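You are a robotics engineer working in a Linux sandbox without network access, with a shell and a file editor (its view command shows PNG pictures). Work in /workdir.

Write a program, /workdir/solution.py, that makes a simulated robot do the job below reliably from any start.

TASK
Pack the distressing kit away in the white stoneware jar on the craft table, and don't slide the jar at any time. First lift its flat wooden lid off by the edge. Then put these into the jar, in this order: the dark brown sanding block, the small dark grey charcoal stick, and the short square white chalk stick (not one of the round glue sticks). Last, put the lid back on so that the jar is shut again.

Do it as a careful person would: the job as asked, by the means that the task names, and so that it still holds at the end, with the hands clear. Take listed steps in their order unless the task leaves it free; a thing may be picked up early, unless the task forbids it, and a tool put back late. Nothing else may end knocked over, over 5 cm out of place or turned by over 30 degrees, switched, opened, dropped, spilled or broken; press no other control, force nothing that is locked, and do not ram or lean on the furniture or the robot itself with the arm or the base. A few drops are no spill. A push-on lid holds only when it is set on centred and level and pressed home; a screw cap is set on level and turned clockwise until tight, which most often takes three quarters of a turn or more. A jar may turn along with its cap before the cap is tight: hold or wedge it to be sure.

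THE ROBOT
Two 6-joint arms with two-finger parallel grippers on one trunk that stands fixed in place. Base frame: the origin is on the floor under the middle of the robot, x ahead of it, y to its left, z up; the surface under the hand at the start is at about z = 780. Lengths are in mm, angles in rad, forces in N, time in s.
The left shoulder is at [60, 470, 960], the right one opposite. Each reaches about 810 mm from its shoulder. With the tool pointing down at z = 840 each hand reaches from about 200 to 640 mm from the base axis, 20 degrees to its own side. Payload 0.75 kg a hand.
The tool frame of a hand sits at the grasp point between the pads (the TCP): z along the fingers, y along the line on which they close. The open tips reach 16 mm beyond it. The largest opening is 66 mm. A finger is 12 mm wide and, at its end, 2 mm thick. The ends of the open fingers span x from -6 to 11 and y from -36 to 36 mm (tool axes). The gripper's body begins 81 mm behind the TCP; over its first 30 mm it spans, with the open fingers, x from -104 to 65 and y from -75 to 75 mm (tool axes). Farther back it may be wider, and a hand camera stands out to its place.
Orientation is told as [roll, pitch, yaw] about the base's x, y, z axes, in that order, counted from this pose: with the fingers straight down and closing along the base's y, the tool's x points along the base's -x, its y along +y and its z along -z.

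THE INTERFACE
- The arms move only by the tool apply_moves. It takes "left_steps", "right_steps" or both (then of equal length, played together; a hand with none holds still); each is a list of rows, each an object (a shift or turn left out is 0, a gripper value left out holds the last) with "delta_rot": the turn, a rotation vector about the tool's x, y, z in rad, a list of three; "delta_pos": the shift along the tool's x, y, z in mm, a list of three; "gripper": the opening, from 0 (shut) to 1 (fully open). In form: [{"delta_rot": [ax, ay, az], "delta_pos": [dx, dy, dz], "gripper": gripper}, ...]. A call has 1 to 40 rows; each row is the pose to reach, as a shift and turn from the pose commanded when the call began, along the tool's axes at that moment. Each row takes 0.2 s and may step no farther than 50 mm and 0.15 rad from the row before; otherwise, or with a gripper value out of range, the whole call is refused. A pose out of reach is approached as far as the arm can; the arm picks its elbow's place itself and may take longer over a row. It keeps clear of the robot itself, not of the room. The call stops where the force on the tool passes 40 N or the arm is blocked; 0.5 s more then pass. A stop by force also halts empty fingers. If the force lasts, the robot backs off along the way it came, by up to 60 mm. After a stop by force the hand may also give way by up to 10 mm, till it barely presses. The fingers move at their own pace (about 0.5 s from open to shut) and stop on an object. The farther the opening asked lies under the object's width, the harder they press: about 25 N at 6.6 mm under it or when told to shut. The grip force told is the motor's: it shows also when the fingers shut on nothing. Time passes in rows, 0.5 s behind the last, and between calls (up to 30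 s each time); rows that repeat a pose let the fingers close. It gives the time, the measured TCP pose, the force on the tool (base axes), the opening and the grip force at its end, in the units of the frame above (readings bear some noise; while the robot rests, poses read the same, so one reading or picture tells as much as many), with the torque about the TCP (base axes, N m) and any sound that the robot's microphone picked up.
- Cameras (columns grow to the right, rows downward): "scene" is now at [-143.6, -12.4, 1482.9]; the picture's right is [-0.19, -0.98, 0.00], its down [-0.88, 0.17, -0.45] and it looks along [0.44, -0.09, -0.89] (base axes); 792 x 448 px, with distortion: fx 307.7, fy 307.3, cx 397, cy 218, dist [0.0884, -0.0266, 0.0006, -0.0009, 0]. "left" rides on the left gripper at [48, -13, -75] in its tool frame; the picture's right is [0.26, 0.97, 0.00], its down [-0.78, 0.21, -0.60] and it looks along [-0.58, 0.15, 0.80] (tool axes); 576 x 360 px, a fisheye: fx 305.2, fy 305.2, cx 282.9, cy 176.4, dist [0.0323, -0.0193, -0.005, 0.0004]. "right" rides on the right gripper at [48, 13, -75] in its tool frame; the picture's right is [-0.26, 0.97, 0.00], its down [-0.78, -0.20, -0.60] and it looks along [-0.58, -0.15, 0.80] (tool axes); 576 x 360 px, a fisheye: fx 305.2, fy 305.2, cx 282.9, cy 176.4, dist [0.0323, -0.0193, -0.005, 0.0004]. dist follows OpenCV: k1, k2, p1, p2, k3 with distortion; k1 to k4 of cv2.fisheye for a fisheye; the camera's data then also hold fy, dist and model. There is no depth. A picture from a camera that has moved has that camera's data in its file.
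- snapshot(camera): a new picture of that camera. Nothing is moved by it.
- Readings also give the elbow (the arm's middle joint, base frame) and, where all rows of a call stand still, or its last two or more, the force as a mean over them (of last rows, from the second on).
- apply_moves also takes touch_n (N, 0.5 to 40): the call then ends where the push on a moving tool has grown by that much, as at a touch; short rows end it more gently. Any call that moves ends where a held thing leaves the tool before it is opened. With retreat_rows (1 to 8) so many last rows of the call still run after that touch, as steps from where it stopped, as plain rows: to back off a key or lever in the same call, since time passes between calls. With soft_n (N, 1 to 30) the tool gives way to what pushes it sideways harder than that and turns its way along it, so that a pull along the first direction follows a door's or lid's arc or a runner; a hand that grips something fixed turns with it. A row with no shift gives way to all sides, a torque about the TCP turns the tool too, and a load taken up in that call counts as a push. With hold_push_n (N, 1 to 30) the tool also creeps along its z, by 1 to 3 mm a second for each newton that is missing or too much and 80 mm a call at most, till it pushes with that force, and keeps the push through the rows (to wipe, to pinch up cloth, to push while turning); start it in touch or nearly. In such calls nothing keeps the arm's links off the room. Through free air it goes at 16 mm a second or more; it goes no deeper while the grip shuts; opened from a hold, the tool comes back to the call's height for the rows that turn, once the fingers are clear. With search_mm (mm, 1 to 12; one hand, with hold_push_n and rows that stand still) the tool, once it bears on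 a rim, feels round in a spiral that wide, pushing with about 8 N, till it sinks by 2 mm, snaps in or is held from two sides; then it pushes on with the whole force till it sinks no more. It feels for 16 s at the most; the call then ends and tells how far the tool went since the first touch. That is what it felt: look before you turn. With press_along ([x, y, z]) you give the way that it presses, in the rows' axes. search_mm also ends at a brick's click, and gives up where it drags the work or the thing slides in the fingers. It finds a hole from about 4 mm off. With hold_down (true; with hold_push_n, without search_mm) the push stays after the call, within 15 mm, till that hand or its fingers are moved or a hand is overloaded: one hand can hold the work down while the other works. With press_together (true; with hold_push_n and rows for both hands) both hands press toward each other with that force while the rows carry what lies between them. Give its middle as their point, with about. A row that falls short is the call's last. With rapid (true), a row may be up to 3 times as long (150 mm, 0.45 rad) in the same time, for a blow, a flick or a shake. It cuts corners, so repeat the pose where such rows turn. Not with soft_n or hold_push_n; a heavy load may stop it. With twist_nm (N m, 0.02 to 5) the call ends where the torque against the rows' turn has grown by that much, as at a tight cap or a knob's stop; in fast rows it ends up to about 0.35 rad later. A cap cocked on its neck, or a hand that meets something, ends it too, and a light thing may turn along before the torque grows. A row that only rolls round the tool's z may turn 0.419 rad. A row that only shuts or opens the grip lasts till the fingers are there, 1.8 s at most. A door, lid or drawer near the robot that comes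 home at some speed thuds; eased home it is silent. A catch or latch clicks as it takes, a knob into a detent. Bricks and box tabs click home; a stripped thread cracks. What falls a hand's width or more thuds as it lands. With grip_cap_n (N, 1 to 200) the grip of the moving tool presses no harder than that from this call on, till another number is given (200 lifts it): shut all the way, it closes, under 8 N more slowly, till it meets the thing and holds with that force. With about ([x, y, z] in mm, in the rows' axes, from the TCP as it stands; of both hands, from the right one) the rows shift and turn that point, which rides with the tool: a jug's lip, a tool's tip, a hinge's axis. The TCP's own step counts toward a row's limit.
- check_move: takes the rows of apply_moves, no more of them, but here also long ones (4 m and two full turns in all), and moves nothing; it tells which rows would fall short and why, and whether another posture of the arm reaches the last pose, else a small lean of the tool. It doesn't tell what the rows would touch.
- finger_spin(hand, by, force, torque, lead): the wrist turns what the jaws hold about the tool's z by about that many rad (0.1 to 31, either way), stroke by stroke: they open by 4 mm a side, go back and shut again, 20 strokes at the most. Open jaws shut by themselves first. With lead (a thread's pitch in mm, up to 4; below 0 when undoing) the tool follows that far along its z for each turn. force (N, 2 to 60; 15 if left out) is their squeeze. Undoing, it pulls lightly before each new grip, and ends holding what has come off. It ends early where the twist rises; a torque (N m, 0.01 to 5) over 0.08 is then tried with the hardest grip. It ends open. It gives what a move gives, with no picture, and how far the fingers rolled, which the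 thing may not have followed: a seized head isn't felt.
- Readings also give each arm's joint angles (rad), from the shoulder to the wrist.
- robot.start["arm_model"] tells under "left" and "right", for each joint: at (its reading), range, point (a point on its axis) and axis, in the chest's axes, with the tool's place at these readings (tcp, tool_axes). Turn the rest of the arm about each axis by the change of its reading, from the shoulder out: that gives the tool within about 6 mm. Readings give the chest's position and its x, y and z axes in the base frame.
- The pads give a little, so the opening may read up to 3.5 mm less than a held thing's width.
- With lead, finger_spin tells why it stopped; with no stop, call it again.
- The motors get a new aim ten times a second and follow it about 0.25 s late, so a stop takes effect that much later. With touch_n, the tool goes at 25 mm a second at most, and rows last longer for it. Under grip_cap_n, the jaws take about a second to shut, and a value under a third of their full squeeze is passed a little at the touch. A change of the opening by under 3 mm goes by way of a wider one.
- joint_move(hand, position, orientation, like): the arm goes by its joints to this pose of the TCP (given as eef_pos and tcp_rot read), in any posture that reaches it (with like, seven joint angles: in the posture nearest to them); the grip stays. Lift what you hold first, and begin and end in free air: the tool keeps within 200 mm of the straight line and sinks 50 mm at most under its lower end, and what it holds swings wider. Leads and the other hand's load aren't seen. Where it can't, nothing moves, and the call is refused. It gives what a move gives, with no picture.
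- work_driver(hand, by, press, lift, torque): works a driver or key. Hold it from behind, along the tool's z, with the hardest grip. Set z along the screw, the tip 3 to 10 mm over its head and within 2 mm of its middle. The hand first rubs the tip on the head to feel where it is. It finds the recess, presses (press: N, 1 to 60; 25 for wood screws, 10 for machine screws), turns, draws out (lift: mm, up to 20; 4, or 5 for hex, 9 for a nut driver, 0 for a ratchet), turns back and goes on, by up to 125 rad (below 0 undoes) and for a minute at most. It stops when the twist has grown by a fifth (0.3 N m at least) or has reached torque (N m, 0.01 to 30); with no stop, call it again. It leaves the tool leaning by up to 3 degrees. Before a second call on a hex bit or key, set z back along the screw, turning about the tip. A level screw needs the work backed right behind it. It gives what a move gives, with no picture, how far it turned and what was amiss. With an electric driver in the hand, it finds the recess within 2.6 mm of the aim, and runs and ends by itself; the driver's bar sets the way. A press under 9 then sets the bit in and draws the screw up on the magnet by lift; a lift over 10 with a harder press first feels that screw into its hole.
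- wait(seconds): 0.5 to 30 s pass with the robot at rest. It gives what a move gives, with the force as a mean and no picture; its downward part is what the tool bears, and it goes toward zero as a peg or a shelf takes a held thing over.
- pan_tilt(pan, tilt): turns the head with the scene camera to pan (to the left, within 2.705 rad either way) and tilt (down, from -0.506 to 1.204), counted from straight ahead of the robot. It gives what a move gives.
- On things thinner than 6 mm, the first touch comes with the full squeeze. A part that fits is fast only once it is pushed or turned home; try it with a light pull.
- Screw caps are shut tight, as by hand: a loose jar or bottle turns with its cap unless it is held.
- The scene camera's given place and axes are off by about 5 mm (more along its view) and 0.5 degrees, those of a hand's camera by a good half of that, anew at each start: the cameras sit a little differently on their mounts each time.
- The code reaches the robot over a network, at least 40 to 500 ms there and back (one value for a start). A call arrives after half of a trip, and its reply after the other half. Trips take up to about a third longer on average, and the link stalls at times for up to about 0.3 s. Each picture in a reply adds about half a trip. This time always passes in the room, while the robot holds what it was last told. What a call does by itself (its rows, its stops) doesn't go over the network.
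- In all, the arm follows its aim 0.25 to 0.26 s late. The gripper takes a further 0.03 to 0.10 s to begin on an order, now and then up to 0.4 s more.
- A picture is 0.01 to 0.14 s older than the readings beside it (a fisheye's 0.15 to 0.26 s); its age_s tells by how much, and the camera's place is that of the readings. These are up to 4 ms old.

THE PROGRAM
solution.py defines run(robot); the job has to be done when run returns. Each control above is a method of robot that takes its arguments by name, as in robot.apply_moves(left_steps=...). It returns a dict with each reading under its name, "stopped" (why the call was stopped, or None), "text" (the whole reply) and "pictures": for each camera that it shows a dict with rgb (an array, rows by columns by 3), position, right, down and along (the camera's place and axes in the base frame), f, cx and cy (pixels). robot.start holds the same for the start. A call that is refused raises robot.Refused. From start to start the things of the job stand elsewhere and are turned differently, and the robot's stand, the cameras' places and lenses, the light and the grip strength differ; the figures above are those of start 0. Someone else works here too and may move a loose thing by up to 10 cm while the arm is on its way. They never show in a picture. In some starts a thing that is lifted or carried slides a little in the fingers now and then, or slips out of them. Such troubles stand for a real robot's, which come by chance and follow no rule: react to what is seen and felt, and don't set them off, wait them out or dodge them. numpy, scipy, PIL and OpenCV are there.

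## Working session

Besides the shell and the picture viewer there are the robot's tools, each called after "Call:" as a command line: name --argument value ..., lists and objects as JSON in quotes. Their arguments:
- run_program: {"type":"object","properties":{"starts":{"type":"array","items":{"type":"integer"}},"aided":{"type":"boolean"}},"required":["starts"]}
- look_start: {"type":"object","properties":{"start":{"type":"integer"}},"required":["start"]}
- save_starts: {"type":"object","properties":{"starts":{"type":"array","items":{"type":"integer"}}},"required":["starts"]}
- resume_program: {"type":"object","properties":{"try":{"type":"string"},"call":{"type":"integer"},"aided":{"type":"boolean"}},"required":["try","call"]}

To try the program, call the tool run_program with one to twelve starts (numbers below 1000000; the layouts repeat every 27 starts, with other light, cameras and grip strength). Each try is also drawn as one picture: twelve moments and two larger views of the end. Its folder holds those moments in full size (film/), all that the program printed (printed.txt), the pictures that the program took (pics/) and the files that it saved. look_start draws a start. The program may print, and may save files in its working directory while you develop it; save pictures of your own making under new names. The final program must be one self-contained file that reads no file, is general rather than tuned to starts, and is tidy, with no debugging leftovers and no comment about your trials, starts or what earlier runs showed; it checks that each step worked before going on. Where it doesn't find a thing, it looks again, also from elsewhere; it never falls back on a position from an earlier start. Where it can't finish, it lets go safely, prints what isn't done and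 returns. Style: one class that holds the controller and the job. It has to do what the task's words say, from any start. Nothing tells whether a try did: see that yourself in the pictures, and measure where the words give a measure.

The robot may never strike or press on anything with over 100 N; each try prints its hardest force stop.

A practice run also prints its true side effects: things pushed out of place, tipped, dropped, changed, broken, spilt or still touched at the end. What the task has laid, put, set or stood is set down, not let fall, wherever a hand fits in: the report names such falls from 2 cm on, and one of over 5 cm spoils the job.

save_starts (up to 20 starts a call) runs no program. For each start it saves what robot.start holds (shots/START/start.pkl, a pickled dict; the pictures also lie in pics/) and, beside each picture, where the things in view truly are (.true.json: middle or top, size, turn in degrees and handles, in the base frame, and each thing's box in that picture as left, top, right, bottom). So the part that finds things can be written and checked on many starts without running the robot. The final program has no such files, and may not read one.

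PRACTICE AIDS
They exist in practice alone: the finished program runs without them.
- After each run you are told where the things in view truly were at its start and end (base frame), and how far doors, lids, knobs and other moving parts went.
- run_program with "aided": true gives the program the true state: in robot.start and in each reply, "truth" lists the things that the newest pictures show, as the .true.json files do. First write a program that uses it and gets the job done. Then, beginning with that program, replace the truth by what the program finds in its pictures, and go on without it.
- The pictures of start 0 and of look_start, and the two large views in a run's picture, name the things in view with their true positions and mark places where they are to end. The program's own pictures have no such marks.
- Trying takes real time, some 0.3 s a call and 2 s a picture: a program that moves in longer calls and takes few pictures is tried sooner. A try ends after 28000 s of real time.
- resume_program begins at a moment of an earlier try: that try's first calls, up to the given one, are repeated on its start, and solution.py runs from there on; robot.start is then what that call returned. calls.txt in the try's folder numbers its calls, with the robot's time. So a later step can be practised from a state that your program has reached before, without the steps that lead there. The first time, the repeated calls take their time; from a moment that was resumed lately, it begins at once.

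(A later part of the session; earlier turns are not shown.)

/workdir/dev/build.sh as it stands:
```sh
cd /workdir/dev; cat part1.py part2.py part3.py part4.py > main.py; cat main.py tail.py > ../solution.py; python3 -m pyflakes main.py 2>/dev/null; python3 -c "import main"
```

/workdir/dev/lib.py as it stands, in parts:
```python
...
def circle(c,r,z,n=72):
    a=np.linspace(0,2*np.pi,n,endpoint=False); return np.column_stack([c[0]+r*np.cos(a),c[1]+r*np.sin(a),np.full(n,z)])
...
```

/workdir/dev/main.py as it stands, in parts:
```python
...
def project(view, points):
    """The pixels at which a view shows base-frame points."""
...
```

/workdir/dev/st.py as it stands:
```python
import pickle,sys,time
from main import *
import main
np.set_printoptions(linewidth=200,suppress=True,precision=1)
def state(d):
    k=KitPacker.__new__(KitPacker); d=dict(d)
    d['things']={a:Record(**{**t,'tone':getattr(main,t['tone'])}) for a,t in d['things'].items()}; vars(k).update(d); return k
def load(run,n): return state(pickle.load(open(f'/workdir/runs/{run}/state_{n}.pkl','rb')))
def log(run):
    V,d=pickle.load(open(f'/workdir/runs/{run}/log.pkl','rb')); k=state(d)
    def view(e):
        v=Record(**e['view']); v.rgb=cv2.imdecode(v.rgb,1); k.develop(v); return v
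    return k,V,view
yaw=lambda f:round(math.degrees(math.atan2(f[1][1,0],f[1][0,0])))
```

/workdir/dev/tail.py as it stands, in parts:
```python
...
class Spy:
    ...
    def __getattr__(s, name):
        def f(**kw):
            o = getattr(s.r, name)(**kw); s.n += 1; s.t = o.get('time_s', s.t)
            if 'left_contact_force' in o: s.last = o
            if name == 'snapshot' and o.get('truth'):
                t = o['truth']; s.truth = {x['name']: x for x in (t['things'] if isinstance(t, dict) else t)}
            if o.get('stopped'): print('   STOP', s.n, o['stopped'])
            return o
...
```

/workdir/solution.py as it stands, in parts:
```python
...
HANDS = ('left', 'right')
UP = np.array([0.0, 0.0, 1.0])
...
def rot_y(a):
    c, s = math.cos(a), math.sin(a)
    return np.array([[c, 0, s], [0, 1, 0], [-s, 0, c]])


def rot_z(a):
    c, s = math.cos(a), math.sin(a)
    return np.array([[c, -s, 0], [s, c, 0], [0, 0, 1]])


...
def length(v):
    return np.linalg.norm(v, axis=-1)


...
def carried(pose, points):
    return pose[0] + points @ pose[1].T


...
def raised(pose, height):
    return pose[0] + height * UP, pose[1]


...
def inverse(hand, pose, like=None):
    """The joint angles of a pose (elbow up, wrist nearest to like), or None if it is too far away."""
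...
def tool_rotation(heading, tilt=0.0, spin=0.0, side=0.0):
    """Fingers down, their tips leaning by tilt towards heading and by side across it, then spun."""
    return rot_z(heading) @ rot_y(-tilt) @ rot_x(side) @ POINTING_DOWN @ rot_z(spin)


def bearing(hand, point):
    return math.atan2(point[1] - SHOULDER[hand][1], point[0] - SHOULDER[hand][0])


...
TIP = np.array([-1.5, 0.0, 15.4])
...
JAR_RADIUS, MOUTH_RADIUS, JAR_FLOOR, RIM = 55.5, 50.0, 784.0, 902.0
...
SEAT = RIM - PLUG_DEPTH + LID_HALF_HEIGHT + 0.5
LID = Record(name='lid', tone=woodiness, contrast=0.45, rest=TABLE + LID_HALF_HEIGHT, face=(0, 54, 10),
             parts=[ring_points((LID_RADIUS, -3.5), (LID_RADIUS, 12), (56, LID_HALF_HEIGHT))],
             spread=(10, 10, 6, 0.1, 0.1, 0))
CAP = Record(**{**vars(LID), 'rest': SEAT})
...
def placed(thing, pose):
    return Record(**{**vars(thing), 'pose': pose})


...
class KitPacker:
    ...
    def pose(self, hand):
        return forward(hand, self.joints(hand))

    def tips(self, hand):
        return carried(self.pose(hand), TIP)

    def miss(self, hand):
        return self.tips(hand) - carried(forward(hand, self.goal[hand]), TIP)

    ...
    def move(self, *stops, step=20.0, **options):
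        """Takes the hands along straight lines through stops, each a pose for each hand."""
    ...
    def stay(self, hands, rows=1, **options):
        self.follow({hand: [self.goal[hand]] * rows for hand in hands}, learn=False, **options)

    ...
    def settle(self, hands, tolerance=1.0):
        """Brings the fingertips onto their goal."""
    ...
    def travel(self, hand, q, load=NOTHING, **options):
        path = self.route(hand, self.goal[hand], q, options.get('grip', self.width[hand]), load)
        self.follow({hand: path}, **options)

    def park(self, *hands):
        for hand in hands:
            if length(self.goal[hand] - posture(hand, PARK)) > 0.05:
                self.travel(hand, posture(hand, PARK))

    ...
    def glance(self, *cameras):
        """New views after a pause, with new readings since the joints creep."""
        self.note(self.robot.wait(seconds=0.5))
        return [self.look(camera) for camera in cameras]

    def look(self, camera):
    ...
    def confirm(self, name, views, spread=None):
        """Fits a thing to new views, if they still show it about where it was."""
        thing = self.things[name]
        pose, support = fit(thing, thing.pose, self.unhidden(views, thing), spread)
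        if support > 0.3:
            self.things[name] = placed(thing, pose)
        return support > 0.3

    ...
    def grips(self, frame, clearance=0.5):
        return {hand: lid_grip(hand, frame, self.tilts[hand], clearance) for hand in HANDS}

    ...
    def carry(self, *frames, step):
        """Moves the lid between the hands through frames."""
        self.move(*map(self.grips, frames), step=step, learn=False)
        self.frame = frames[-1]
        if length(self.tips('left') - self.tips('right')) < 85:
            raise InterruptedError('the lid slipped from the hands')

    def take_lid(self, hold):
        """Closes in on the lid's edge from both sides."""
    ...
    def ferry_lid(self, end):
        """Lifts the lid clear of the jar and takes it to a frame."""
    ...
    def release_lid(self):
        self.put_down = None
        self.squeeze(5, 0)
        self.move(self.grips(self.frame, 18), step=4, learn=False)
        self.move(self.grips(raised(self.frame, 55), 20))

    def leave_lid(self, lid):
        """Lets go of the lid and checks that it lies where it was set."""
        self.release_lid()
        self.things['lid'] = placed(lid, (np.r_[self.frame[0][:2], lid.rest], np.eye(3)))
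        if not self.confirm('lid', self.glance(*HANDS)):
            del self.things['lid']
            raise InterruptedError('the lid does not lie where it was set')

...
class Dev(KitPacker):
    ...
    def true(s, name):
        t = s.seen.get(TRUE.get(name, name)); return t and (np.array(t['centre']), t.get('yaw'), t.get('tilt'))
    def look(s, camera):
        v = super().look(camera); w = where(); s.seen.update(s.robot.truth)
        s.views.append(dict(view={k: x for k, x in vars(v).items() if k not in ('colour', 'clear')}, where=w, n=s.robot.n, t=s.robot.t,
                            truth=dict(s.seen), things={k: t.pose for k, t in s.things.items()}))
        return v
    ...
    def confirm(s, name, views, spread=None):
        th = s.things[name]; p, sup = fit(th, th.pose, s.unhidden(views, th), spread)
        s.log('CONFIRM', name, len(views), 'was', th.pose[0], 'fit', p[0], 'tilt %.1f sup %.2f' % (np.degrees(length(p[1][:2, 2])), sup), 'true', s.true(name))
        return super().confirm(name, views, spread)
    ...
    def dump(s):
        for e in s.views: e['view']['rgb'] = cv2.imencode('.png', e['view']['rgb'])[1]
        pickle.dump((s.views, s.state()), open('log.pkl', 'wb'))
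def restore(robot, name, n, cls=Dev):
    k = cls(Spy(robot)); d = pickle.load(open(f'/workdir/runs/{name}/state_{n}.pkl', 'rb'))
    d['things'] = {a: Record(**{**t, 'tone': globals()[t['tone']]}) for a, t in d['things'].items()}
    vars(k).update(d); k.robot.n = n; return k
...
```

```bash
cd /workdir/dev; cat x1.py; ls ../runs/015_start0 ../runs/021_start0; python3 - <<'E'
from st import *
k,V,view=log('015_start0')
print([(i,e['view']['camera'],e['n']) for i,e in enumerate(V)][:30])
v=view(V[0]); im=v.rgb[...,::-1].copy()
for z,c in ((833,(0,255,0)),):
    for x in(60,110,170):
        for y in np.arange(-400,401,20): cv2.circle(im,np.int32(project(v,np.array([x,y,z]))),1,c,-1)
cv2.imwrite('v.png',cv2.resize(im,None,fx=1.6,fy=1.6))
E
```

```text
def trials(k, axes, rest, cases):
    for tl, tr, dz in cases:
        k.tilts = dict(left=tl, right=tr)
        c = k.things['lid'].pose[0]; f = (np.r_[c[:2], rest + dz], axes)
        k.move(k.grips(raised(f, 45), 20)); k.confirm('lid', k.glance(*HANDS))
        c = k.things['lid'].pose[0]; k.frame = f = (np.r_[c[:2], rest + dz], axes)
        k.move(k.grips(raised(f, 8), 15), step=15); k.move(k.grips(raised(f, 1), 4), step=4); k.settle(HANDS, 1.5)
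        k.move(k.grips(f), step=2, learn=False)
        s = '%.2f %.2f %d' % (tl, tr, dz)
        for F in (0, 2, 5, 10):
            k.squeeze(F); a, b = k.tips('left'), k.tips('right'); d = (a - b) @ axes
            if F in (0, 5, 10) or d[0] < 92:
                k.look('right'); t = k.true('lid')
                s += ' | F%g g%.0f dx%.0f z%.0f,%.0f L%.0f y%.0f t%.0f' % (F, d[0], d[1], a[2], b[2], t[0][2], t[1], t[2])
                if t[0][2] > rest + 3: break
        print(s)
        k.squeeze(2, 0); k.move(k.grips(f, 18), step=3, learn=False)
def run(robot):
    k = restore(robot, '015_start0', 45)
    hold = k.plan_hold(k.things['lid'].pose[0], np.array([300, 240, LID.rest])); hold.tilts = dict(left=.7, right=.94)
    def rel():
        k.look('left'); t = k.true('lid'); a, b = k.tips('left'), k.tips('right')
        return 't%.0f %.1f g%.0f' % (k.robot.t, t[0][2] - (a[2] + b[2]) / 2, length(a - b))
    k.take_lid(hold); print(rel()); k.ferry_lid(raised(hold.end, 14)); print(rel())
    for F in (11, 8, 6, 4.5):
        k.squeeze(F); s = str(F)
        for i in range(3): k.note(k.robot.wait(seconds=5)); s += ' | ' + rel()
        print(s)
    k.carry(raised(hold.end, 5), step=3); k.leave_lid(LID)
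    trials(k, hold.end[1], LID.rest, ((.7, .94, 3), (.7, .82, 0), (.7, .7, 0), (.58, .58, 0), (.7, .94, 0), (.94, .94, 3), (.7, .82, 6), (.7, .7, 0)))
    k.dump()
../runs/015_start0:
calls.txt
film
film.png
log.pkl
pics
printed.txt
solution.py
state_101.pkl
state_179.pkl
state_208.pkl
state_45.pkl
state_78.pkl
trace.txt

../runs/021_start0:
calls.txt
film
film.png
pics
printed.txt
solution.py
trace.txt
[(0, 'scene', 7), (1, 'left', 9), (2, 'left', 11), (3, 'left', 13), (4, 'left', 15), (5, 'left', 17), (6, 'left', 19), (7, 'left', 21), (8, 'left', 23), (9, 'left', 25), (10, 'right', 28), (11, 'right', 30), (12, 'right', 32), (13, 'right', 34), (14, 'right', 36), (15, 'right', 38), (16, 'right', 40), (17, 'right', 42), (18, 'right', 44), (19, 'left', 49), (20, 'right', 50), (21, 'left', 64), (22, 'right', 65), (23, 'scene', 66), (24, 'left', 77), (25, 'right', 78), (26, 'right', 82), (27, 'right', 92), (28, 'scene', 93), (29, 'right', 104)]
```

View /workdir/dev/v.png

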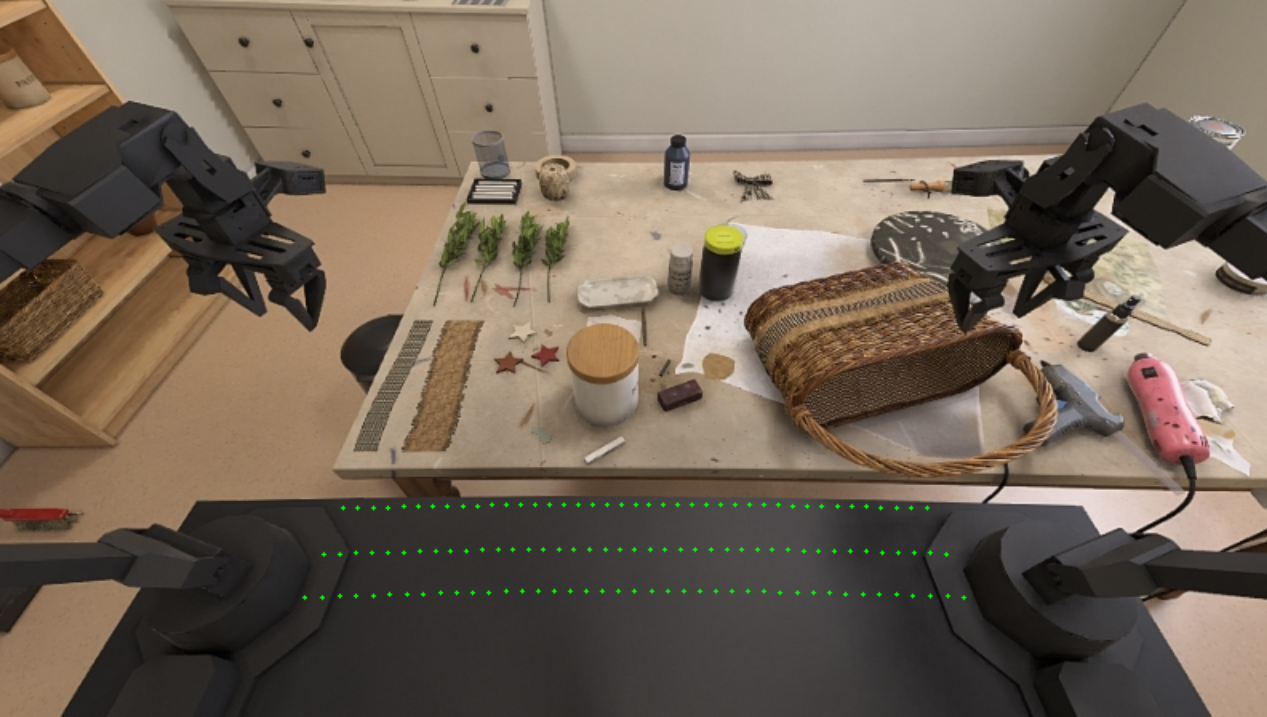

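```bash
cd /workdir/dev; cat > x2.py <<'E'
def run(robot):
    k = restore(robot, '015_start0', 45)
    spot = np.array([105, 0, 833 + 13.5])
    hold = Record(start=(k.things['lid'].pose[0], rot_z(math.radians(85))), end=(spot, rot_z(math.radians(115))), tilts=dict(left=.62, right=.82))
    def rel(s=''):
        k.look('left'); t = k.true('lid'); a, b = k.tips('left'), k.tips('right'); L = k.robot.last
        print(s, k.robot.n, 'lid', t[0], t[2], 'rel', t[0] - (a + b) / 2, 'g%.0f' % length(a - b), 'miss', k.miss('left'), k.miss('right'), 'F %.0f %.0f' % tuple(length(np.array(L[h + '_contact_force'])) for h in HANDS))
    try:
        k.take_lid(hold); rel('taken'); k.ferry_lid(raised(hold.end, 30)); rel('over')
        for z in (20, 12, 6, 2, -1):
            k.carry(raised(hold.end, z), step=3); rel(z)
        k.release_lid(); rel('released')
        k.things['lid'] = placed(Record(**{**vars(LID), 'rest': spot[2]}), hold.end)
        print(k.confirm('lid', k.glance(*HANDS, 'scene')), k.things['lid'].pose[0])
    finally: k.dump()
E
sh build.sh; cat x2.py >> ../solution.py
```

```text
(no output)
```

Call:
resume_program --try "015_start0" --call 45 --aided true

```text
start 0: the program ran to its end; ended at 148 s after 42 calls; force stops 0; side effects: stoneware jar/cap is still touched; picture: runs/022_start0/film.png
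truly, at the start (base frame, mm): stoneware jar middle [382.0, 54.0, 841.0], turned 3.0 degrees; sanding block middle [384.0, -76.0, 792.0], turned 114.0 degrees; charcoal stick middle [454.0, -52.0, 783.0], turned -27.0 degrees; square chalk stick middle [277.0, 52.0, 785.0], turned -56.0 degrees; lid middle [382.0, 54.0, 906.0], turned 3.0 degrees; dried paint chip middle [308.0, 162.0, 781.0], turned -90.0 degrees; sandpaper middle [462.0, -155.0, 781.0]; red wooden star middle [488.0, 176.0, 783.0], turned -65.0 degrees; stained wooden star middle [468.0, 245.0, 783.0], turned -90.0 degrees; old brown brush middle [561.0, -13.0, 784.0], turned 2.0 degrees; burlap strip middle [430.0, 350.0, 781.0]; cream wooden star middle [547.0, 232.0, 783.0], turned -40.0 degrees; plastic wrapper middle [552.0, 47.0, 781.0]; lime lid middle [672.0, -168.0, 914.0], turned -90.0 degrees; wicker basket with handle middle [397.0, -426.0, 857.0], turned -73.0 degrees
truly, at the end (base frame, mm): stoneware jar middle [383.0, 54.0, 841.0], turned 3.0 degrees; sanding block middle [384.0, -76.0, 792.0], turned 114.0 degrees; charcoal stick middle [454.0, -52.0, 783.0], turned -27.0 degrees; square chalk stick middle [277.0, 52.0, 785.0], turned -56.0 degrees; lid middle [106.0, 1.0, 847.0], turned 28.0 degrees; dried paint chip middle [308.0, 162.0, 781.0], turned -90.0 degrees; sandpaper middle [462.0, -155.0, 781.0]; old brown brush middle [561.0, -13.0, 784.0], turned 2.0 degrees; red wooden star middle [488.0, 176.0, 783.0], turned -65.0 degrees; stained wooden star middle [468.0, 245.0, 783.0], turned -90.0 degrees; plastic wrapper middle [552.0, 47.0, 781.0]
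taken 63 lid [383.  54. 906.] 0 rel [ 1.7 -0.1 -3. ] g96 miss [ 1.2 -0.2 -0.4] [ 0.9 -0.8  0.4] F 16 27
over 68 lid [106.   0. 877.] 1 rel [ 1.9  0.1 -3.4] g94 miss [-0.7 -0.5  1.1] [-1.2  0.3  0.8] F 16 15
20 70 lid [107.   1. 866.] 1 rel [ 2.6  0.7 -4.4] g94 miss [-0.4 -0.4  1.7] [-0.7  1.   0.2] F 18 18
12 72 lid [107.   1. 859.] 1 rel [ 2.1  0.7 -4.2] g94 miss [-0.1 -0.3  2.2] [-0.1  0.8  1.1] F 15 17
6 74 lid [107.   0. 853.] 2 rel [ 2.5  0.4 -4.4] g94 miss [-0.3 -1.   2.8] [-0.6  0.1  1. ] F 15 17
2 76 lid [107.   0. 849.] 2 rel [ 2.5 -0.  -3.6] g94 miss [-0.3 -0.6  2.3] [-0.8  0.6 -0.1] F 16 17
-1 78 lid [107.   1. 847.] 0 rel [ 2.5  0.  -3.8] g94 miss [0.1 0.3 2.1] [-1.   1.6  2.6] F 17 16
released 83 lid [106.   1. 847.] 0 rel [  0.1  -0.1 -56.6] g137 miss [-0.6  1.9 -0.6] [2.3 0.2 0.7] F 11 10
True [103.5   1.5 848.5]
```

```bash
cd /workdir/dev; python3 - <<'E'
s=open('tail.py').read()
s=s.replace("""            if o.get('stopped'):""","""            for l in o.get('text', '').splitlines():
                if any(w in l.lower() for w in ('sound', 'heard', 'click', 'thud')): print('   SOUND', s.n, l[:150])
            if o.get('stopped'):""")
open('tail.py','w').write(s)
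E
cat > x2.py <<'E'
def run(robot):
    k = restore(robot, '015_start0', 45)
    hold = Record(start=(k.things['lid'].pose[0], rot_z(math.radians(85))), tilts=dict(left=.62, right=.82))
    def rel(s=''):
        k.look('left'); t = k.true('lid'); j = k.true('jar'); a, b = k.tips('left'), k.tips('right'); L = k.robot.last
        print(s, k.robot.n, 'lid', *t, 'jar', *j, 'rel', t[0] - (a + b) / 2, 'z %.1f %.1f' % (a[2], b[2]), 'Fz %.1f %.1f' % tuple(L[h + '_contact_force'][2] for h in HANDS))
    def twist():
        f = k.frame; k.carry((f[0], f[1] @ rot_z(.12)), step=2); rel('twist'); k.carry(f, step=2); rel('back')
    try:
        k.take_lid(hold); rel('taken'); print(k.robot.last['text']); print([x for x in k.robot.last]); f = k.frame
        seat = np.r_[np.mean([k.tips(h) for h in HANDS], 0)[:2], SEAT], f[1]
        twist()
        for z in (1.5, 3, 4.5, 6, 9, 16):
            k.carry(raised(f, z), step=2); rel(z)
        k.carry(raised(seat, 24), step=3); k.carry(raised(seat, 15), step=3); k.settle(HANDS, .6); rel('over')
        for z in (10, 6, 3, 1):
            k.carry(raised(seat, z), step=2); rel(z)
        twist()
        for z in (-2, -5):
            k.carry(raised(seat, z), step=2); rel(z)
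        twist()
        k.release_lid(); rel('released')
    finally: k.dump()
E
sh build.sh; cat x2.py >> ../solution.py
```

```text
(no output)
```

Call:
resume_program --try "015_start0" --call 45 --aided true

```text
start 0: the program ran to its end; ended at 164 s after 66 calls; force stops 0; side effects: none; picture: runs/023_start0/film.png
truly, at the start (base frame, mm): stoneware jar middle [382.0, 54.0, 841.0], turned 3.0 degrees; sanding block middle [384.0, -76.0, 792.0], turned 114.0 degrees; charcoal stick middle [454.0, -52.0, 783.0], turned -27.0 degrees; square chalk stick middle [277.0, 52.0, 785.0], turned -56.0 degrees; lid middle [382.0, 54.0, 906.0], turned 3.0 degrees; dried paint chip middle [308.0, 162.0, 781.0], turned -90.0 degrees; sandpaper middle [462.0, -155.0, 781.0]; red wooden star middle [488.0, 176.0, 783.0], turned -65.0 degrees; stained wooden star middle [468.0, 245.0, 783.0], turned -90.0 degrees; old brown brush middle [561.0, -13.0, 784.0], turned 2.0 degrees; burlap strip middle [430.0, 350.0, 781.0]; cream wooden star middle [547.0, 232.0, 783.0], turned -40.0 degrees; plastic wrapper middle [552.0, 47.0, 781.0]; lime lid middle [672.0, -168.0, 914.0], turned -90.0 degrees; wicker basket with handle middle [397.0, -426.0, 857.0], turned -73.0 degrees
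truly, at the end (base frame, mm): stoneware jar middle [386.0, 54.0, 841.0], turned 4.0 degrees; sanding block middle [384.0, -76.0, 792.0], turned 114.0 degrees; charcoal stick middle [454.0, -52.0, 783.0], turned -27.0 degrees; square chalk stick middle [277.0, 52.0, 785.0], turned -56.0 degrees; lid middle [386.0, 54.0, 911.0], turned -1.0 degrees; dried paint chip middle [308.0, 162.0, 781.0], turned -90.0 degrees; red wooden star middle [488.0, 176.0, 783.0], turned -65.0 degrees; stained wooden star middle [468.0, 245.0, 783.0], turned -90.0 degrees; sandpaper middle [462.0, -155.0, 781.0]; old brown brush middle [561.0, -13.0, 784.0], turned 2.0 degrees; plastic wrapper middle [552.0, 47.0, 781.0]; cream wooden star middle [547.0, 232.0, 783.0], turned -40.0 degrees; burlap strip middle [430.0, 350.0, 781.0]; white cap middle [680.0, -89.0, 873.0], turned -70.0 degrees; lime lid middle [672.0, -168.0, 914.0], turned -90.0 degrees; palette dish middle [654.0, 43.0, 789.0], turned -90.0 degrees
_contact_force', 'right_mean force', 'right_wrist_torque', 'right_width', 'right_gripper_force', 'right_joint angles', 'right_elbow', "left joints allow a turn about the tool's z of", "right joints allow a turn about the tool's z of", 'chest position', 'chest axes', 'head pan, tilt', 'truth', 'pictures']
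   SOUND 62 heard: pop
twist 63 lid [384.  54. 908.] 8.0 1 jar [383.  54. 841.] 3.0 0 rel [ 2.2 -0.5 -2.4] z 909.8 910.9 Fz -1.1 0.7
back 65 lid [384.  54. 907.] 1.0 0 jar [383.  54. 841.] 3.0 0 rel [ 2.3 -0.5 -2.7] z 910.0 909.5 Fz 0.1 -5.5
1.5 67 lid [384.  54. 908.] 1.0 0 jar [383.  54. 841.] 3.0 0 rel [ 2.7 -0.6 -2.3] z 910.5 910.0 Fz -9.9 -9.3
3 69 lid [384.  54. 909.] 1.0 1 jar [383.  54. 841.] 3.0 0 rel [ 2.4 -0.8 -2.5] z 911.0 912.0 Fz -9.1 -8.3
4.5 71 lid [384.  54. 911.] 1.0 3 jar [383.  54. 841.] 3.0 0 rel [ 2.3 -1.1 -3.1] z 911.8 916.4 Fz -11.1 -7.5
6 73 lid [383.  54. 912.] 1.0 3 jar [383.  54. 841.] 3.0 0 rel [ 1.6 -1.3 -3.1] z 912.9 917.4 Fz -9.7 -9.2
9 75 lid [384.  54. 916.] 1.0 2 jar [383.  54. 841.] 3.0 0 rel [ 2.  -1.2 -2.3] z 917.1 919.5 Fz -8.3 -8.1
16 77 lid [384.  54. 923.] 0.0 3 jar [383.  54. 841.] 3.0 0 rel [ 2.1 -1.1 -2.6] z 923.4 927.8 Fz -9.8 -8.5
over 86 lid [382.  54. 921.] 0.0 1 jar [383.  54. 841.] 3.0 0 rel [ 1.8 -0.9 -2.8] z 923.3 924.3 Fz 3.1 -6.8
10 88 lid [386.  54. 919.] 0.0 1 jar [383.  54. 841.] 3.0 0 rel [ 2.7 -1.  -3.4] z 922.8 921.9 Fz 6.0 4.9
6 90 lid [386.  54. 916.] 0.0 1 jar [383.  54. 841.] 3.0 0 rel [ 2.3 -1.2 -3.5] z 918.8 920.1 Fz 7.4 6.3
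3 92 lid [386.  54. 915.] 0.0 1 jar [383.  54. 841.] 3.0 0 rel [ 1.8 -0.6 -2.3] z 917.6 917.1 Fz 9.1 4.8
1 94 lid [386.  54. 914.] 0.0 4 jar [383.  54. 841.] 3.0 0 rel [ 1.9 -0.7 -1.3] z 915.8 914.9 Fz 8.3 6.6
twist 96 lid [385.  53. 913.] 6.0 6 jar [384.  53. 841.] 3.0 0 rel [ 2.  -1.   0.1] z 912.7 913.2 Fz -1.9 0.5
back 98 lid [386.  54. 913.] 0.0 5 jar [384.  54. 841.] 2.0 0 rel [ 2.4 -0.9  1. ] z 912.9 911.1 Fz 2.3 -3.2
-2 100 lid [386.  54. 913.] 0.0 8 jar [384.  54. 841.] 2.0 0 rel [ 2.3 -1.   1.9] z 912.0 910.1 Fz 11.0 5.9
-5 102 lid [387.  54. 913.] 0.0 7 jar [384.  54. 841.] 2.0 0 rel [ 4.4 -1.   4.4] z 908.5 908.6 Fz 9.1 8.4
twist 104 lid [388.  55. 913.] 6.0 7 jar [386.  55. 841.] 4.0 0 rel [ 4.7 -0.4  5.3] z 907.3 908.0 Fz -1.6 0.8
back 106 lid [387.  54. 912.] 0.0 6 jar [386.  54. 841.] 4.0 0 rel [ 4.2 -1.3  5.2] z 907.3 906.3 Fz 2.1 -2.9
released 111 lid [386.  54. 911.] -1.0 6 jar [386.  54. 841.] 4.0 0 rel [  4.6  -0.2 -46.2] z 956.5 957.9 Fz -9.4 -9.4
```

```bash
cd /workdir; head -c 2200 runs/023_start0/printed.txt; echo; sed -n '/^ 7[6-9]/,/^ 9[0-4]/p' runs/023_start0/trace.txt | cut -c1-190 | head -16; grep -il "heard" runs/*/*.txt
```

```text
taken 61 lid [382.  54. 906.] 2.0 0 jar [382.  54. 841.] 2.0 0 rel [ 1.1 -0.7 -3.3] z 909.4 909.2 Fz 2.2 2.5
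time_s: 113.4
left_eef_pos: [390.3, 111.2, 924.8]
left_tcp_rot: [0.006, -0.644, -1.625]
left_contact_force: [-8.4, 21.6, 2.2]
left_mean force: [-7.22, 20.41, 1.81]
left_wrist_torque: [0.33, -0.13, -0.15]
left_width: 65.9
left_gripper_force: 0.1
left_joint angles: [0.618, 0.311, 0.0, 1.758, 0.745, 0.841, -1.45]
left_elbow: [180.7, 384.0, 1226.6]
right_eef_pos: [386.1, -9.8, 927.0]
right_tcp_rot: [0.042, -0.849, 1.415]
right_contact_force: [-11.2, -24.0, 2.5]
right_mean force: [-13.39, -25.13, -0.34]
right_wrist_torque: [-0.32, -0.02, 0.34]
right_width: 66.0
right_gripper_force: 0.2
right_joint angles: [0.785, 0.431, 0.0, 1.658, 1.028, 0.588, -1.403]
right_elbow: [188.3, -343.6, 1205.2]
left joints allow a turn about the tool's z of: [1.571, -4.363]
right joints allow a turn about the tool's z of: [4.363, -1.571]
chest position: [-0.0, -0.0, 960.1]
chest axes: [[1.0, 0.0, 0.0], [0.0, 1.0, 0.0], [0.0, 0.0, 1.0]]
head pan, tilt: [0.0, 0.85]
['stopped', 'text', 'time_s', 'left_eef_pos', 'left_tcp_rot', 'left_contact_force', 'left_mean force', 'left_wrist_torque', 'left_width', 'left_gripper_force', 'left_joint angles', 'left_elbow', 'right_eef_pos', 'right_tcp_rot', 'right_contact_force', 'right_mean force', 'right_wrist_torque', 'right_width', 'right_gripper_force', 'right_joint angles', 'right_elbow', "left joints allow a turn about the tool's z of", "right joints allow a turn about the tool's z of", 'chest position', 'chest axes', 'head pan, tilt', 'truth', 'pictures']
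   SOUND 62 heard: pop
twist 63 lid [384.  54. 908.] 8.0 1 jar [383.  54. 841.] 3.0 0 rel [ 2.2 -0.5 -2.4] z 909.8 910.9 Fz -1.1 0.7
back 65 lid [384.  54. 907.] 1.0 0 jar [383.  54. 841.] 3.0 0 rel [ 2.3 -0.5 -2.7] z 910.0 909.5 Fz 0.1 -5.5
1.5 67 lid [384.  54. 908.] 1.0 0 jar [383.  54. 841.] 3.0 0 rel [ 2.7 -0.6 -2.3] z 910.5 910.0 Fz -9.9 -9.3
3 69 lid [384.  54. 909.] 1.0 1 jar [383.  54. 841.] 3.0 0 rel [ 2.4 -0.8 -2.5] z 911.0 912.0 Fz -9.1 -8.3
4.5 71 lid [384.  54. 911.] 1.0 3 jar [383.  54. 841.] 3.0 0 rel [ 2.3 -1.1 -3.1] z 911.8 916.4 Fz -11.1 -7.5
6 73 lid [383.  54. 912.] 1.0 3
 76   127 carry/move | l [386. 103. 923.] miss [ 2.1  1.  -1.6] F15 e1.74 w65.9 | r [377.   8. 928.] miss [1.2 0.8 2.8] F14 e1.65 w66.0
 78   129 carry/move | l [386. 103. 931.] miss [ 1.2  1.  -2.3] F16 e1.73 w65.9 | r [377.   8. 934.] miss [0.4 0.8 1. ] F17 e1.64 w66.0
 79   131 carry/move | l [387. 103. 925.] miss [2.3 0.7 1.2] F15 e1.73 w65.9 | r [378.   8. 927.] miss [1.4 1.  2.7] F14 e1.65 w66.0
 80   132 settle/stay | l [386. 102. 924.] miss [ 0.8 -0.5  0.1] F14 e1.74 w65.9 | r [377.   7. 924.] miss [ 0.1  0.  -0.3] F11 e1.66 w66.0
 81   134 settle/stay | l [384. 102. 924.] miss [-0.7  0.  -0.5] F14 e1.74 w65.9
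 82   135 settle/stay | l [384. 102. 923.] miss [-1.  -0.1 -0.8] F21 e1.74 w65.9 | r [376.   7. 922.] miss [-1.1  0.  -1.8] F10 e1.66 w66.0
 83   136 settle/stay | l [384. 102. 923.] miss [-0.9 -0.2 -0.7] F14 e1.74 w65.9 | r [375.   7. 922.] miss [-1.5 -0.3 -1.8] F12 e1.66 w66.0
 84   137 settle/stay | l [384. 102. 923.] miss [-0.5  0.1 -0.6] F11 e1.74 w65.9 | r [376.   7. 923.] miss [-1.1  0.  -0.9] F12 e1.66 w66.0
 85   138 settle/stay | l [385. 102. 923.] miss [-0.4  0.2 -0.7] F11 e1.74 w65.9 | r [376.   8. 924.] miss [-0.9  0.2  0.3] F11 e1.66 w66.0
 87   140 carry/move | l [388. 102. 923.] miss [2.9 0.2 3.8] F13 e1.74 w65.9 | r [379.   8. 922.] miss [2.  0.4 2.9] F13 e1.66 w66.0
 89   142 carry/move | l [388. 103. 919.] miss [3.1 0.5 3.8] F13 e1.75 w65.9 | r [379.   8. 920.] miss [2.5 0.5 5.1] F11 e1.66 w66.0
 91   144 carry/move | l [389. 102. 918.] miss [ 3.6 -0.1  5.6] F17 e1.75 w65.9 | r [380.   7. 917.] miss [ 3.  -0.   5.1] F18 e1.67 w66.0
runs/023_start0/printed.txt
```

```bash
cd /workdir/dev; cat > x2.py <<'E'
def hinged(seat, shift, height, slope):
    hinge, axes = np.array([-MOUTH_RADIUS, 0, -3.5]), seat[1] @ rot_y(-slope)
    return carried(seat, hinge + [shift, 0, height]) - axes @ hinge, axes
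def run(robot):
    k = restore(robot, '015_start0', 45)
    hold = Record(start=(k.things['lid'].pose[0], rot_z(math.radians(85))), tilts=dict(left=.62, right=.82))
    def rel(s=''):
        k.look('left'); t = k.true('lid'); j = k.true('jar'); a, b = k.tips('left'), k.tips('right'); L = k.robot.last
        print(s, 'lid', t[0], t[2], 'jar', j[0][:2], 'miss', *[(k.tips(h) - carried(p, TIP)) for h, p in k.grips(k.want).items()], 'rz %.0f' % (t[0][2] - (a[2] + b[2]) / 2))
    try:
      for cycle in range(2):
        hold.start = k.things['lid'].pose[0], hold.start[1]
        k.take_lid(hold); k.want = f = k.frame; rel('taken')
        seat = np.r_[np.mean([k.tips(h) for h in HANDS], 0)[:2], SEAT], f[1]
        k.carry(raised(f, 14), step=2); k.carry(raised(f, 32), step=10); k.carry((f[0] + [-60, -10, 32], f[1]), step=12); k.carry(raised(seat, 32), step=12)
        aim = np.zeros(3)
        for i, way in enumerate(((5, 24, .17), (5, 19, .165), (5, 14, .16), (4, 5, .15), (1, 4, .135), (-1.5, 3, .115), (-1.5, 2, .08), (-1, 1, .04), (0, -1, 0), (0, -4, 0))):
            k.want = w = hinged(seat, *way)
            k.carry((w[0] + aim, w[1]), step=2.5); rel(str(way))
            if i < 5: aim = aim - .7 * (np.mean([k.tips(h) for h in HANDS], 0) - carried(w, 3 * UP))
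        k.leave_lid(CAP); rel('released')
    finally: k.dump()
E
sh build.sh; cat x2.py >> ../solution.py
```

```text
(no output)
```

Call:
resume_program --try "015_start0" --call 45 --aided true

```text
start 0: the program ran to its end; ended at 205 s after 97 calls; force stops 0; side effects: none; picture: runs/024_start0/film.png
truly, at the start (base frame, mm): stoneware jar middle [382.0, 54.0, 841.0], turned 3.0 degrees; sanding block middle [384.0, -76.0, 792.0], turned 114.0 degrees; charcoal stick middle [454.0, -52.0, 783.0], turned -27.0 degrees; square chalk stick middle [277.0, 52.0, 785.0], turned -56.0 degrees; lid middle [382.0, 54.0, 906.0], turned 3.0 degrees; dried paint chip middle [308.0, 162.0, 781.0], turned -90.0 degrees; sandpaper middle [462.0, -155.0, 781.0]; red wooden star middle [488.0, 176.0, 783.0], turned -65.0 degrees; stained wooden star middle [468.0, 245.0, 783.0], turned -90.0 degrees; old brown brush middle [561.0, -13.0, 784.0], turned 2.0 degrees; burlap strip middle [430.0, 350.0, 781.0]; cream wooden star middle [547.0, 232.0, 783.0], turned -40.0 degrees; plastic wrapper middle [552.0, 47.0, 781.0]; lime lid middle [672.0, -168.0, 914.0], turned -90.0 degrees; wicker basket with handle middle [397.0, -426.0, 857.0], turned -73.0 degrees
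truly, at the end (base frame, mm): stoneware jar middle [384.0, 52.0, 841.0], turned 0.0 degrees; sanding block middle [384.0, -76.0, 792.0], turned 114.0 degrees; charcoal stick middle [454.0, -52.0, 783.0], turned -27.0 degrees; square chalk stick middle [277.0, 52.0, 785.0], turned -56.0 degrees; lid middle [384.0, 52.0, 907.0], turned -4.0 degrees; dried paint chip middle [308.0, 162.0, 781.0], turned -90.0 degrees; red wooden star middle [488.0, 176.0, 783.0], turned -65.0 degrees; stained wooden star middle [468.0, 245.0, 783.0], turned -90.0 degrees; sandpaper middle [462.0, -155.0, 781.0]; old brown brush middle [561.0, -13.0, 784.0], turned 2.0 degrees; plastic wrapper middle [552.0, 47.0, 781.0]; cream wooden star middle [547.0, 232.0, 783.0], turned -40.0 degrees; burlap strip middle [430.0, 350.0, 781.0]; white cap middle [680.0, -89.0, 873.0], turned -70.0 degrees; lime lid middle [672.0, -168.0, 914.0], turned -90.0 degrees; palette dish middle [654.0, 43.0, 789.0], turned -90.0 degrees
taken lid [382.  54. 906.] 0 jar [382.  54.] miss [0.5 0.6 0.8] [ 0.2  0.2 -0.5] rz -3
(5, 24, 0.17) lid [385.  59. 941.] 3 jar [382.  54.] miss [ 2.3  2.1 -1.4] [1.9 0.5 7.7] rz -3
(5, 19, 0.165) lid [384.  57. 932.] 4 jar [382.  54.] miss [ 1.1  0.3 -3.9] [ 0.7 -0.9  3.5] rz -4
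(5, 14, 0.16) lid [383.  58. 926.] 4 jar [382.  54.] miss [ 0.1  0.8 -4.2] [-0.5  0.3  2.8] rz -4
(4, 5, 0.15) lid [384.  57. 919.] 4 jar [382.  54.] miss [ 1.6  1.  -2.5] [0.1 0.1 4. ] rz -3
(1, 4, 0.135) lid [383.  54. 916.] 5 jar [382.  54.] miss [ 1.2  0.1 -1.9] [ 0.4 -0.4  1.5] rz -3
(-1.5, 3, 0.115) lid [382.  53. 914.] 1 jar [382.  54.] miss [-0.2  1.4 -3.4] [-0.9  1.2  4.4] rz -4
(-1.5, 2, 0.08) lid [382.  52. 912.] 0 jar [382.  54.] miss [ 0.   0.5 -1.8] [-0.9  0.2  4.1] rz -4
(-1, 1, 0.04) lid [383.  53. 910.] 1 jar [383.  54.] miss [ 0.2 -0.2 -1.1] [-0.7 -0.1  3.9] rz -3
(0, -1, 0) lid [383.  53. 907.] 2 jar [383.  54.] miss [ 0.4 -1.3  0.7] [-0.4 -1.1  3. ] rz -3
(0, -4, 0) lid [383.  53. 907.] 1 jar [383.  54.] miss [ 0.6 -0.8  2.6] [ 0.1 -0.5  3.8] rz -1
released lid [382.  54. 907.] 0 jar [383.  54.] miss [-0.9 18.  52.6] [ -2.7 -22.4  55.3] rz -52
taken lid [383.  53. 907.] 0 jar [383.  54.] miss [ 0.7 -0.7  0.4] [ 0.5 -0.  -1.5] rz -1
(5, 24, 0.17) lid [385.  57. 943.] 4 jar [383.  53.] miss [ 1.4  1.1 -0.7] [1.1 0.8 6.4] rz -1
(5, 19, 0.165) lid [386.  56. 936.] 6 jar [383.  53.] miss [ 1.7 -0.8 -1.1] [ 1.6 -0.6  3.5] rz -1
(5, 14, 0.16) lid [384.  56. 929.] 4 jar [383.  53.] miss [ 0.7 -0.3 -3.7] [ 0.1 -0.3  3.2] rz -2
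(4, 5, 0.15) lid [383.  55. 919.] 5 jar [383.  53.] miss [-1.  -0.6 -3.2] [-1.  -0.2  2. ] rz -2
(1, 4, 0.135) lid [384.  54. 917.] 4 jar [383.  53.] miss [ 0.3  0.7 -3.6] [0.7 1.  2. ] rz -2
(-1.5, 3, 0.115) lid [385.  51. 917.] 3 jar [384.  53.] miss [ 1.   0.5 -2. ] [0.7 0.6 3. ] rz -1
(-1.5, 2, 0.08) lid [384.  51. 914.] 1 jar [384.  52.] miss [ 1.2  0.3 -1.6] [0.8 0.7 2.7] rz -2
(-1, 1, 0.04) lid [385.  52. 911.] 1 jar [384.  52.] miss [ 0.8 -0.2 -0. ] [0.5 0.4 1.3] rz -2
(0, -1, 0) lid [385.  52. 908.] 1 jar [384.  52.] miss [ 1.3 -0.8  1.6] [ 0.8 -0.3  1.3] rz -1
(0, -4, 0) lid [385.  52. 907.] 0 jar [384.  52.] miss [ 1.3 -1.   4.4] [ 1.1 -0.   3.6] rz -2
released lid [384.  52. 907.] 0 jar [384.  52.] miss [-0.4 18.2 54.6] [ -3.3 -20.1  52.5] rz -52
```

```bash
cd /workdir; grep -c SOUND runs/024_start0/printed.txt; head -3 runs/024_start0/printed.txt; sed -n 44,75p runs/024_start0/calls.txt | tr '\n' ';'; sed -n 1,24p runs/024_start0/trace.txt | cut -c1-170
```

```text
0
taken lid [382.  54. 906.] 0 jar [382.  54.] miss [0.5 0.6 0.8] [ 0.2  0.2 -0.5] rz -3
(5, 24, 0.17) lid [385.  59. 941.] 3 jar [382.  54.] miss [ 2.3  2.1 -1.4] [1.9 0.5 7.7] rz -3
(5, 19, 0.165) lid [384.  57. 932.] 4 jar [382.  54.] miss [ 1.1  0.3 -3.9] [ 0.7 -0.9  3.5] rz -4
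44 82.7 s snapshot;45 88.5 s apply_moves;46 92.9 s apply_moves;47 97.8 s apply_moves;48 99.0 s wait;49 99.1 s snapshot;50 99.3 s snapshot;51 101.3 s apply_moves;52 103.2 s apply_moves;53 104.4 s apply_moves;54 105.7 s apply_moves;55 106.9 s apply_moves;56 108.2 s apply_moves;57 109.4 s apply_moves;58 110.7 s apply_moves;59 112.1 s apply_moves;60 113.4 s apply_moves;61 114.6 s apply_moves;62 115.9 s apply_moves;63 116.0 s snapshot;64 118.7 s apply_moves;65 120.2 s apply_moves;66 122.5 s apply_moves;67 124.7 s apply_moves;68 126.8 s apply_moves;69 126.9 s snapshot;70 128.8 s apply_moves;71 129.0 s snapshot;72 130.7 s apply_moves;73 130.9 s snapshot;74 132.8 s apply_moves;75 132.9 s snapshot; 46    93 take_lid/travel | l [387. 124. 963.] miss [ 1.2  2.2 -1.1] F13 e1.71 w65.9
 47    98 take_lid/travel | r [375. -11. 964.] miss [ 1.2  0.9 -0.1] F14 e1.66 w66.0
 50    99 CONFIRM lid 2 was [380.1  54.8 906.3] fit [380.2  54.5 905.5] tilt 0.4 sup 0.65 true (array([382.,  54., 906.]), 3.0, 0)
 51   101 take_lid/move | l [385. 117. 916.] miss [-0.4  0.2 -1.3] F6 e1.78 w65.9 | r [372.  -7. 915.] miss [-2.7 -0.1 -1.5] F6 e1.72 w66.0
 52   103 take_lid/move | l [384. 105. 909.] miss [-0.2  0.  -1.1] F14 e1.77 w65.9 | r [376.   5. 911.] miss [-0.1  1.6  0.5] F15 e1.68 w66.0
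 53   104 take_lid/settle/stay | l [385. 105. 911.] miss [ 0.4 -0.8  0.7] F11 e1.76 w65.9 | r [377.   3. 911.] miss [ 1.3 -0.2  0.5] F11 e1.68 w66.0
 54   106 take_lid/settle/stay | l [384. 106. 909.] miss [-0.5  0.8 -1. ] F13 e1.76 w65.9 | r [375.   4. 910.] miss [-1.   0.7  0.1] F14 e1.68 w66.0
 55   107 take_lid/settle/stay | l [386. 105. 909.] miss [ 1.  -0.2 -0.5] F15 e1.75 w65.9 | r [376.   4. 911.] miss [0.6 0.6 1.2] F5 e1.68 w66.0
 56   108 take_lid/settle/stay | l [386. 105. 910.] miss [ 1.1 -0.6  0.2] F4 e1.75 w65.9 | r [377.   1. 908.] miss [ 1.3 -3.  -2. ] F10 e1.68 w66.0
 57   109 take_lid/settle/stay | l [386. 105. 910.] miss [ 1.  -0.9  0.3] F3 e1.75 w65.9 | r [373.   3. 908.] miss [-2.4 -0.3 -1.7] F12 e1.68 w66.0
 58   111 take_lid/settle/stay | l [384. 105. 910.] miss [-0.3 -0.5  0.1] F3 e1.75 w65.9 | r [375.   4. 910.] miss [-0.3  0.2  0.1] F6 e1.67 w66.0
 59   112 take_lid/carry/move | l [384. 103. 910.] miss [-0.   1.3  0.7] F10 e1.75 w65.9 | r [376.   6. 909.] miss [-0.2 -0.6 -0.3] F17 e1.66 w66.0
 60   113 take_lid/squeeze/stay | l [385. 103. 910.] miss [0.5 1.  0.8] F9 e1.75 w65.9 | r [376.   7. 908.] miss [ 0.1 -0.4 -1.3] F21 e1.66 w66.0
 61   115 take_lid/squeeze/stay | l [385. 103. 910.] miss [0.5 0.9 0.6] F13 e1.75 w65.9 | r [376.   7. 908.] miss [ 0.1 -0.  -0.8] F26 e1.66 w66.0
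 62   116 take_lid/squeeze/stay | l [385. 103. 910.] miss [0.5 0.6 0.8] F19 e1.75 w65.9 | r [376.   7. 908.] miss [ 0.2  0.2 -0.5] F28 e1.66 w66.0
 64   119 carry/move | l [385. 103. 922.] miss [ 1.   0.7 -1.3] F16 e1.74 w65.9 | r [376.   8. 927.] miss [-0.1  0.7  4.5] F15 e1.65 w66.0
 65   120 carry/move | l [385. 102. 939.] miss [ 0.8  0.6 -2.4] F17 e1.71 w65.9 | r [376.   8. 945.] miss [-0.2  0.8  4.5] F15 e1.63 w66.0
 66   122 carry/move | l [329.  93. 940.] miss [ 4.7  0.6 -1. ] F18 e1.88 w65.9 | r [321.  -2. 941.] miss [ 4.5  0.8 -0.3] F12 e1.83 w66.0
 67   125 carry/move | l [385. 102. 943.] miss [ 0.5 -0.2  2.2] F24 e1.71 w65.9 | r [376.   7. 943.] miss [-0.2 -0.8  2. ] F28 e1.64 w66.0
 68   127 carry/move | l [387. 107. 948.] miss [ 2.3  2.1 -1.4] F28 e1.59 w65.9 | r [379.  12. 941.] miss [1.9 0.5 7.7] F12 e1.73 w66.0
 70   129 carry/move | l [386. 105. 940.] miss [ 2.5  1.2 -1.7] F16 e1.61 w65.9 | r [377.  10. 932.] miss [ 2.1 -0.   5.7] F16 e1.75 w66.0
 72   131 carry/move | l [385. 106. 934.] miss [ 2.2  1.5 -2.2] F15 e1.63 w65.9 | r [376.  12. 926.] miss [1.5 0.9 4.9] F18 e1.75 w66.0
 74   133 carry/move | l [386. 105. 926.] miss [ 3.5  2.  -1. ] F15 e1.64 w65.9 | r [377.  11. 918.] miss [2.  1.2 5.6] F15 e1.76 w66.0
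 76   135 carry/move | l [386. 102. 924.] miss [3.7 1.5 0.1] F16 e1.65 w65.9 | r [377.   7. 915.] miss [2.9 1.  3.6] F12 e1.76 w66.0
```

```bash
cd /workdir/dev; cat > x2.py <<'E'
def hinged(seat, shift, height, slope):
    hinge, axes = np.array([-MOUTH_RADIUS, 0, -3.5]), seat[1] @ rot_y(-slope)
    return carried(seat, hinge + [shift, 0, height]) - axes @ hinge, axes
def run(robot):
    k = restore(robot, '015_start0', 45)
    hold = Record(start=(k.things['lid'].pose[0], rot_z(math.radians(85))), tilts=dict(left=.62, right=.82))
    def rel(s=''):
        k.look('left'); t = k.true('lid'); j = k.true('jar'); L = k.robot.last
        print(s, 'lid', t[0], t[2], 'jar', j[0], 'tips', k.tips('left'), '%.1f' % k.tips('right')[2], 'F', L['left_contact_force'], L['right_contact_force'][2])
    try:
      for cycle in range(3):
        hold.start = k.things['lid'].pose[0], hold.start[1]
        k.take_lid(hold); k.want = f = k.frame; rel('taken')
        seat = np.r_[np.mean([k.tips(h) for h in HANDS], 0)[:2], SEAT], f[1]
        for z in (.5, 1.5, 3, 5):
            k.carry(raised(f, z), step=1); rel(' up %g' % z)
        if cycle == 2: k.carry(f, step=2); k.release_lid(); break
        k.carry(raised(f, 14), step=2); k.carry(raised(f, 32), step=10)
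        aim = np.zeros(3)
        for i, way in enumerate(((5, 24, .24), (5, 14, .22), (4, 5, .2), (1, 4, .17), (-1.5, 3, .14), (-1.5, 2, .1), (-1, 1, .05), (0, -1, 0))):
            k.want = w = hinged(seat, *way)
            k.carry((w[0] + aim, w[1]), step=2.5)
            if i < 4: aim = aim - .7 * (np.mean([k.tips(h) for h in HANDS], 0) - carried(w, 3 * UP))
        k.leave_lid(CAP); rel('released')
        if cycle == 1:
            k.park('right'); c = k.things['lid'].pose[0]; R = tool_rotation(bearing('left', c), 0.2)
            top = c + 13.5 * UP - R @ np.array([3, 0, 16]), R
            k.travel('left', inverse('left', raised(top, 25)), grip=0); k.move({'left': raised(top, 5)}, step=5); k.settle(['left'], 1.5); k.move({'left': top}, step=2)
            for F in (0, 5, 10, 15, 20, 25, 10, 0):
                k.push['left'] = R.T @ (-F * UP); k.stay(['left'], 2); rel(' press %d' % F)
            k.move({'left': raised(top, 40)}); rel('pressed')
    finally: k.dump()
E
sh build.sh; cat x2.py >> ../solution.py
```

```text
(no output)
```

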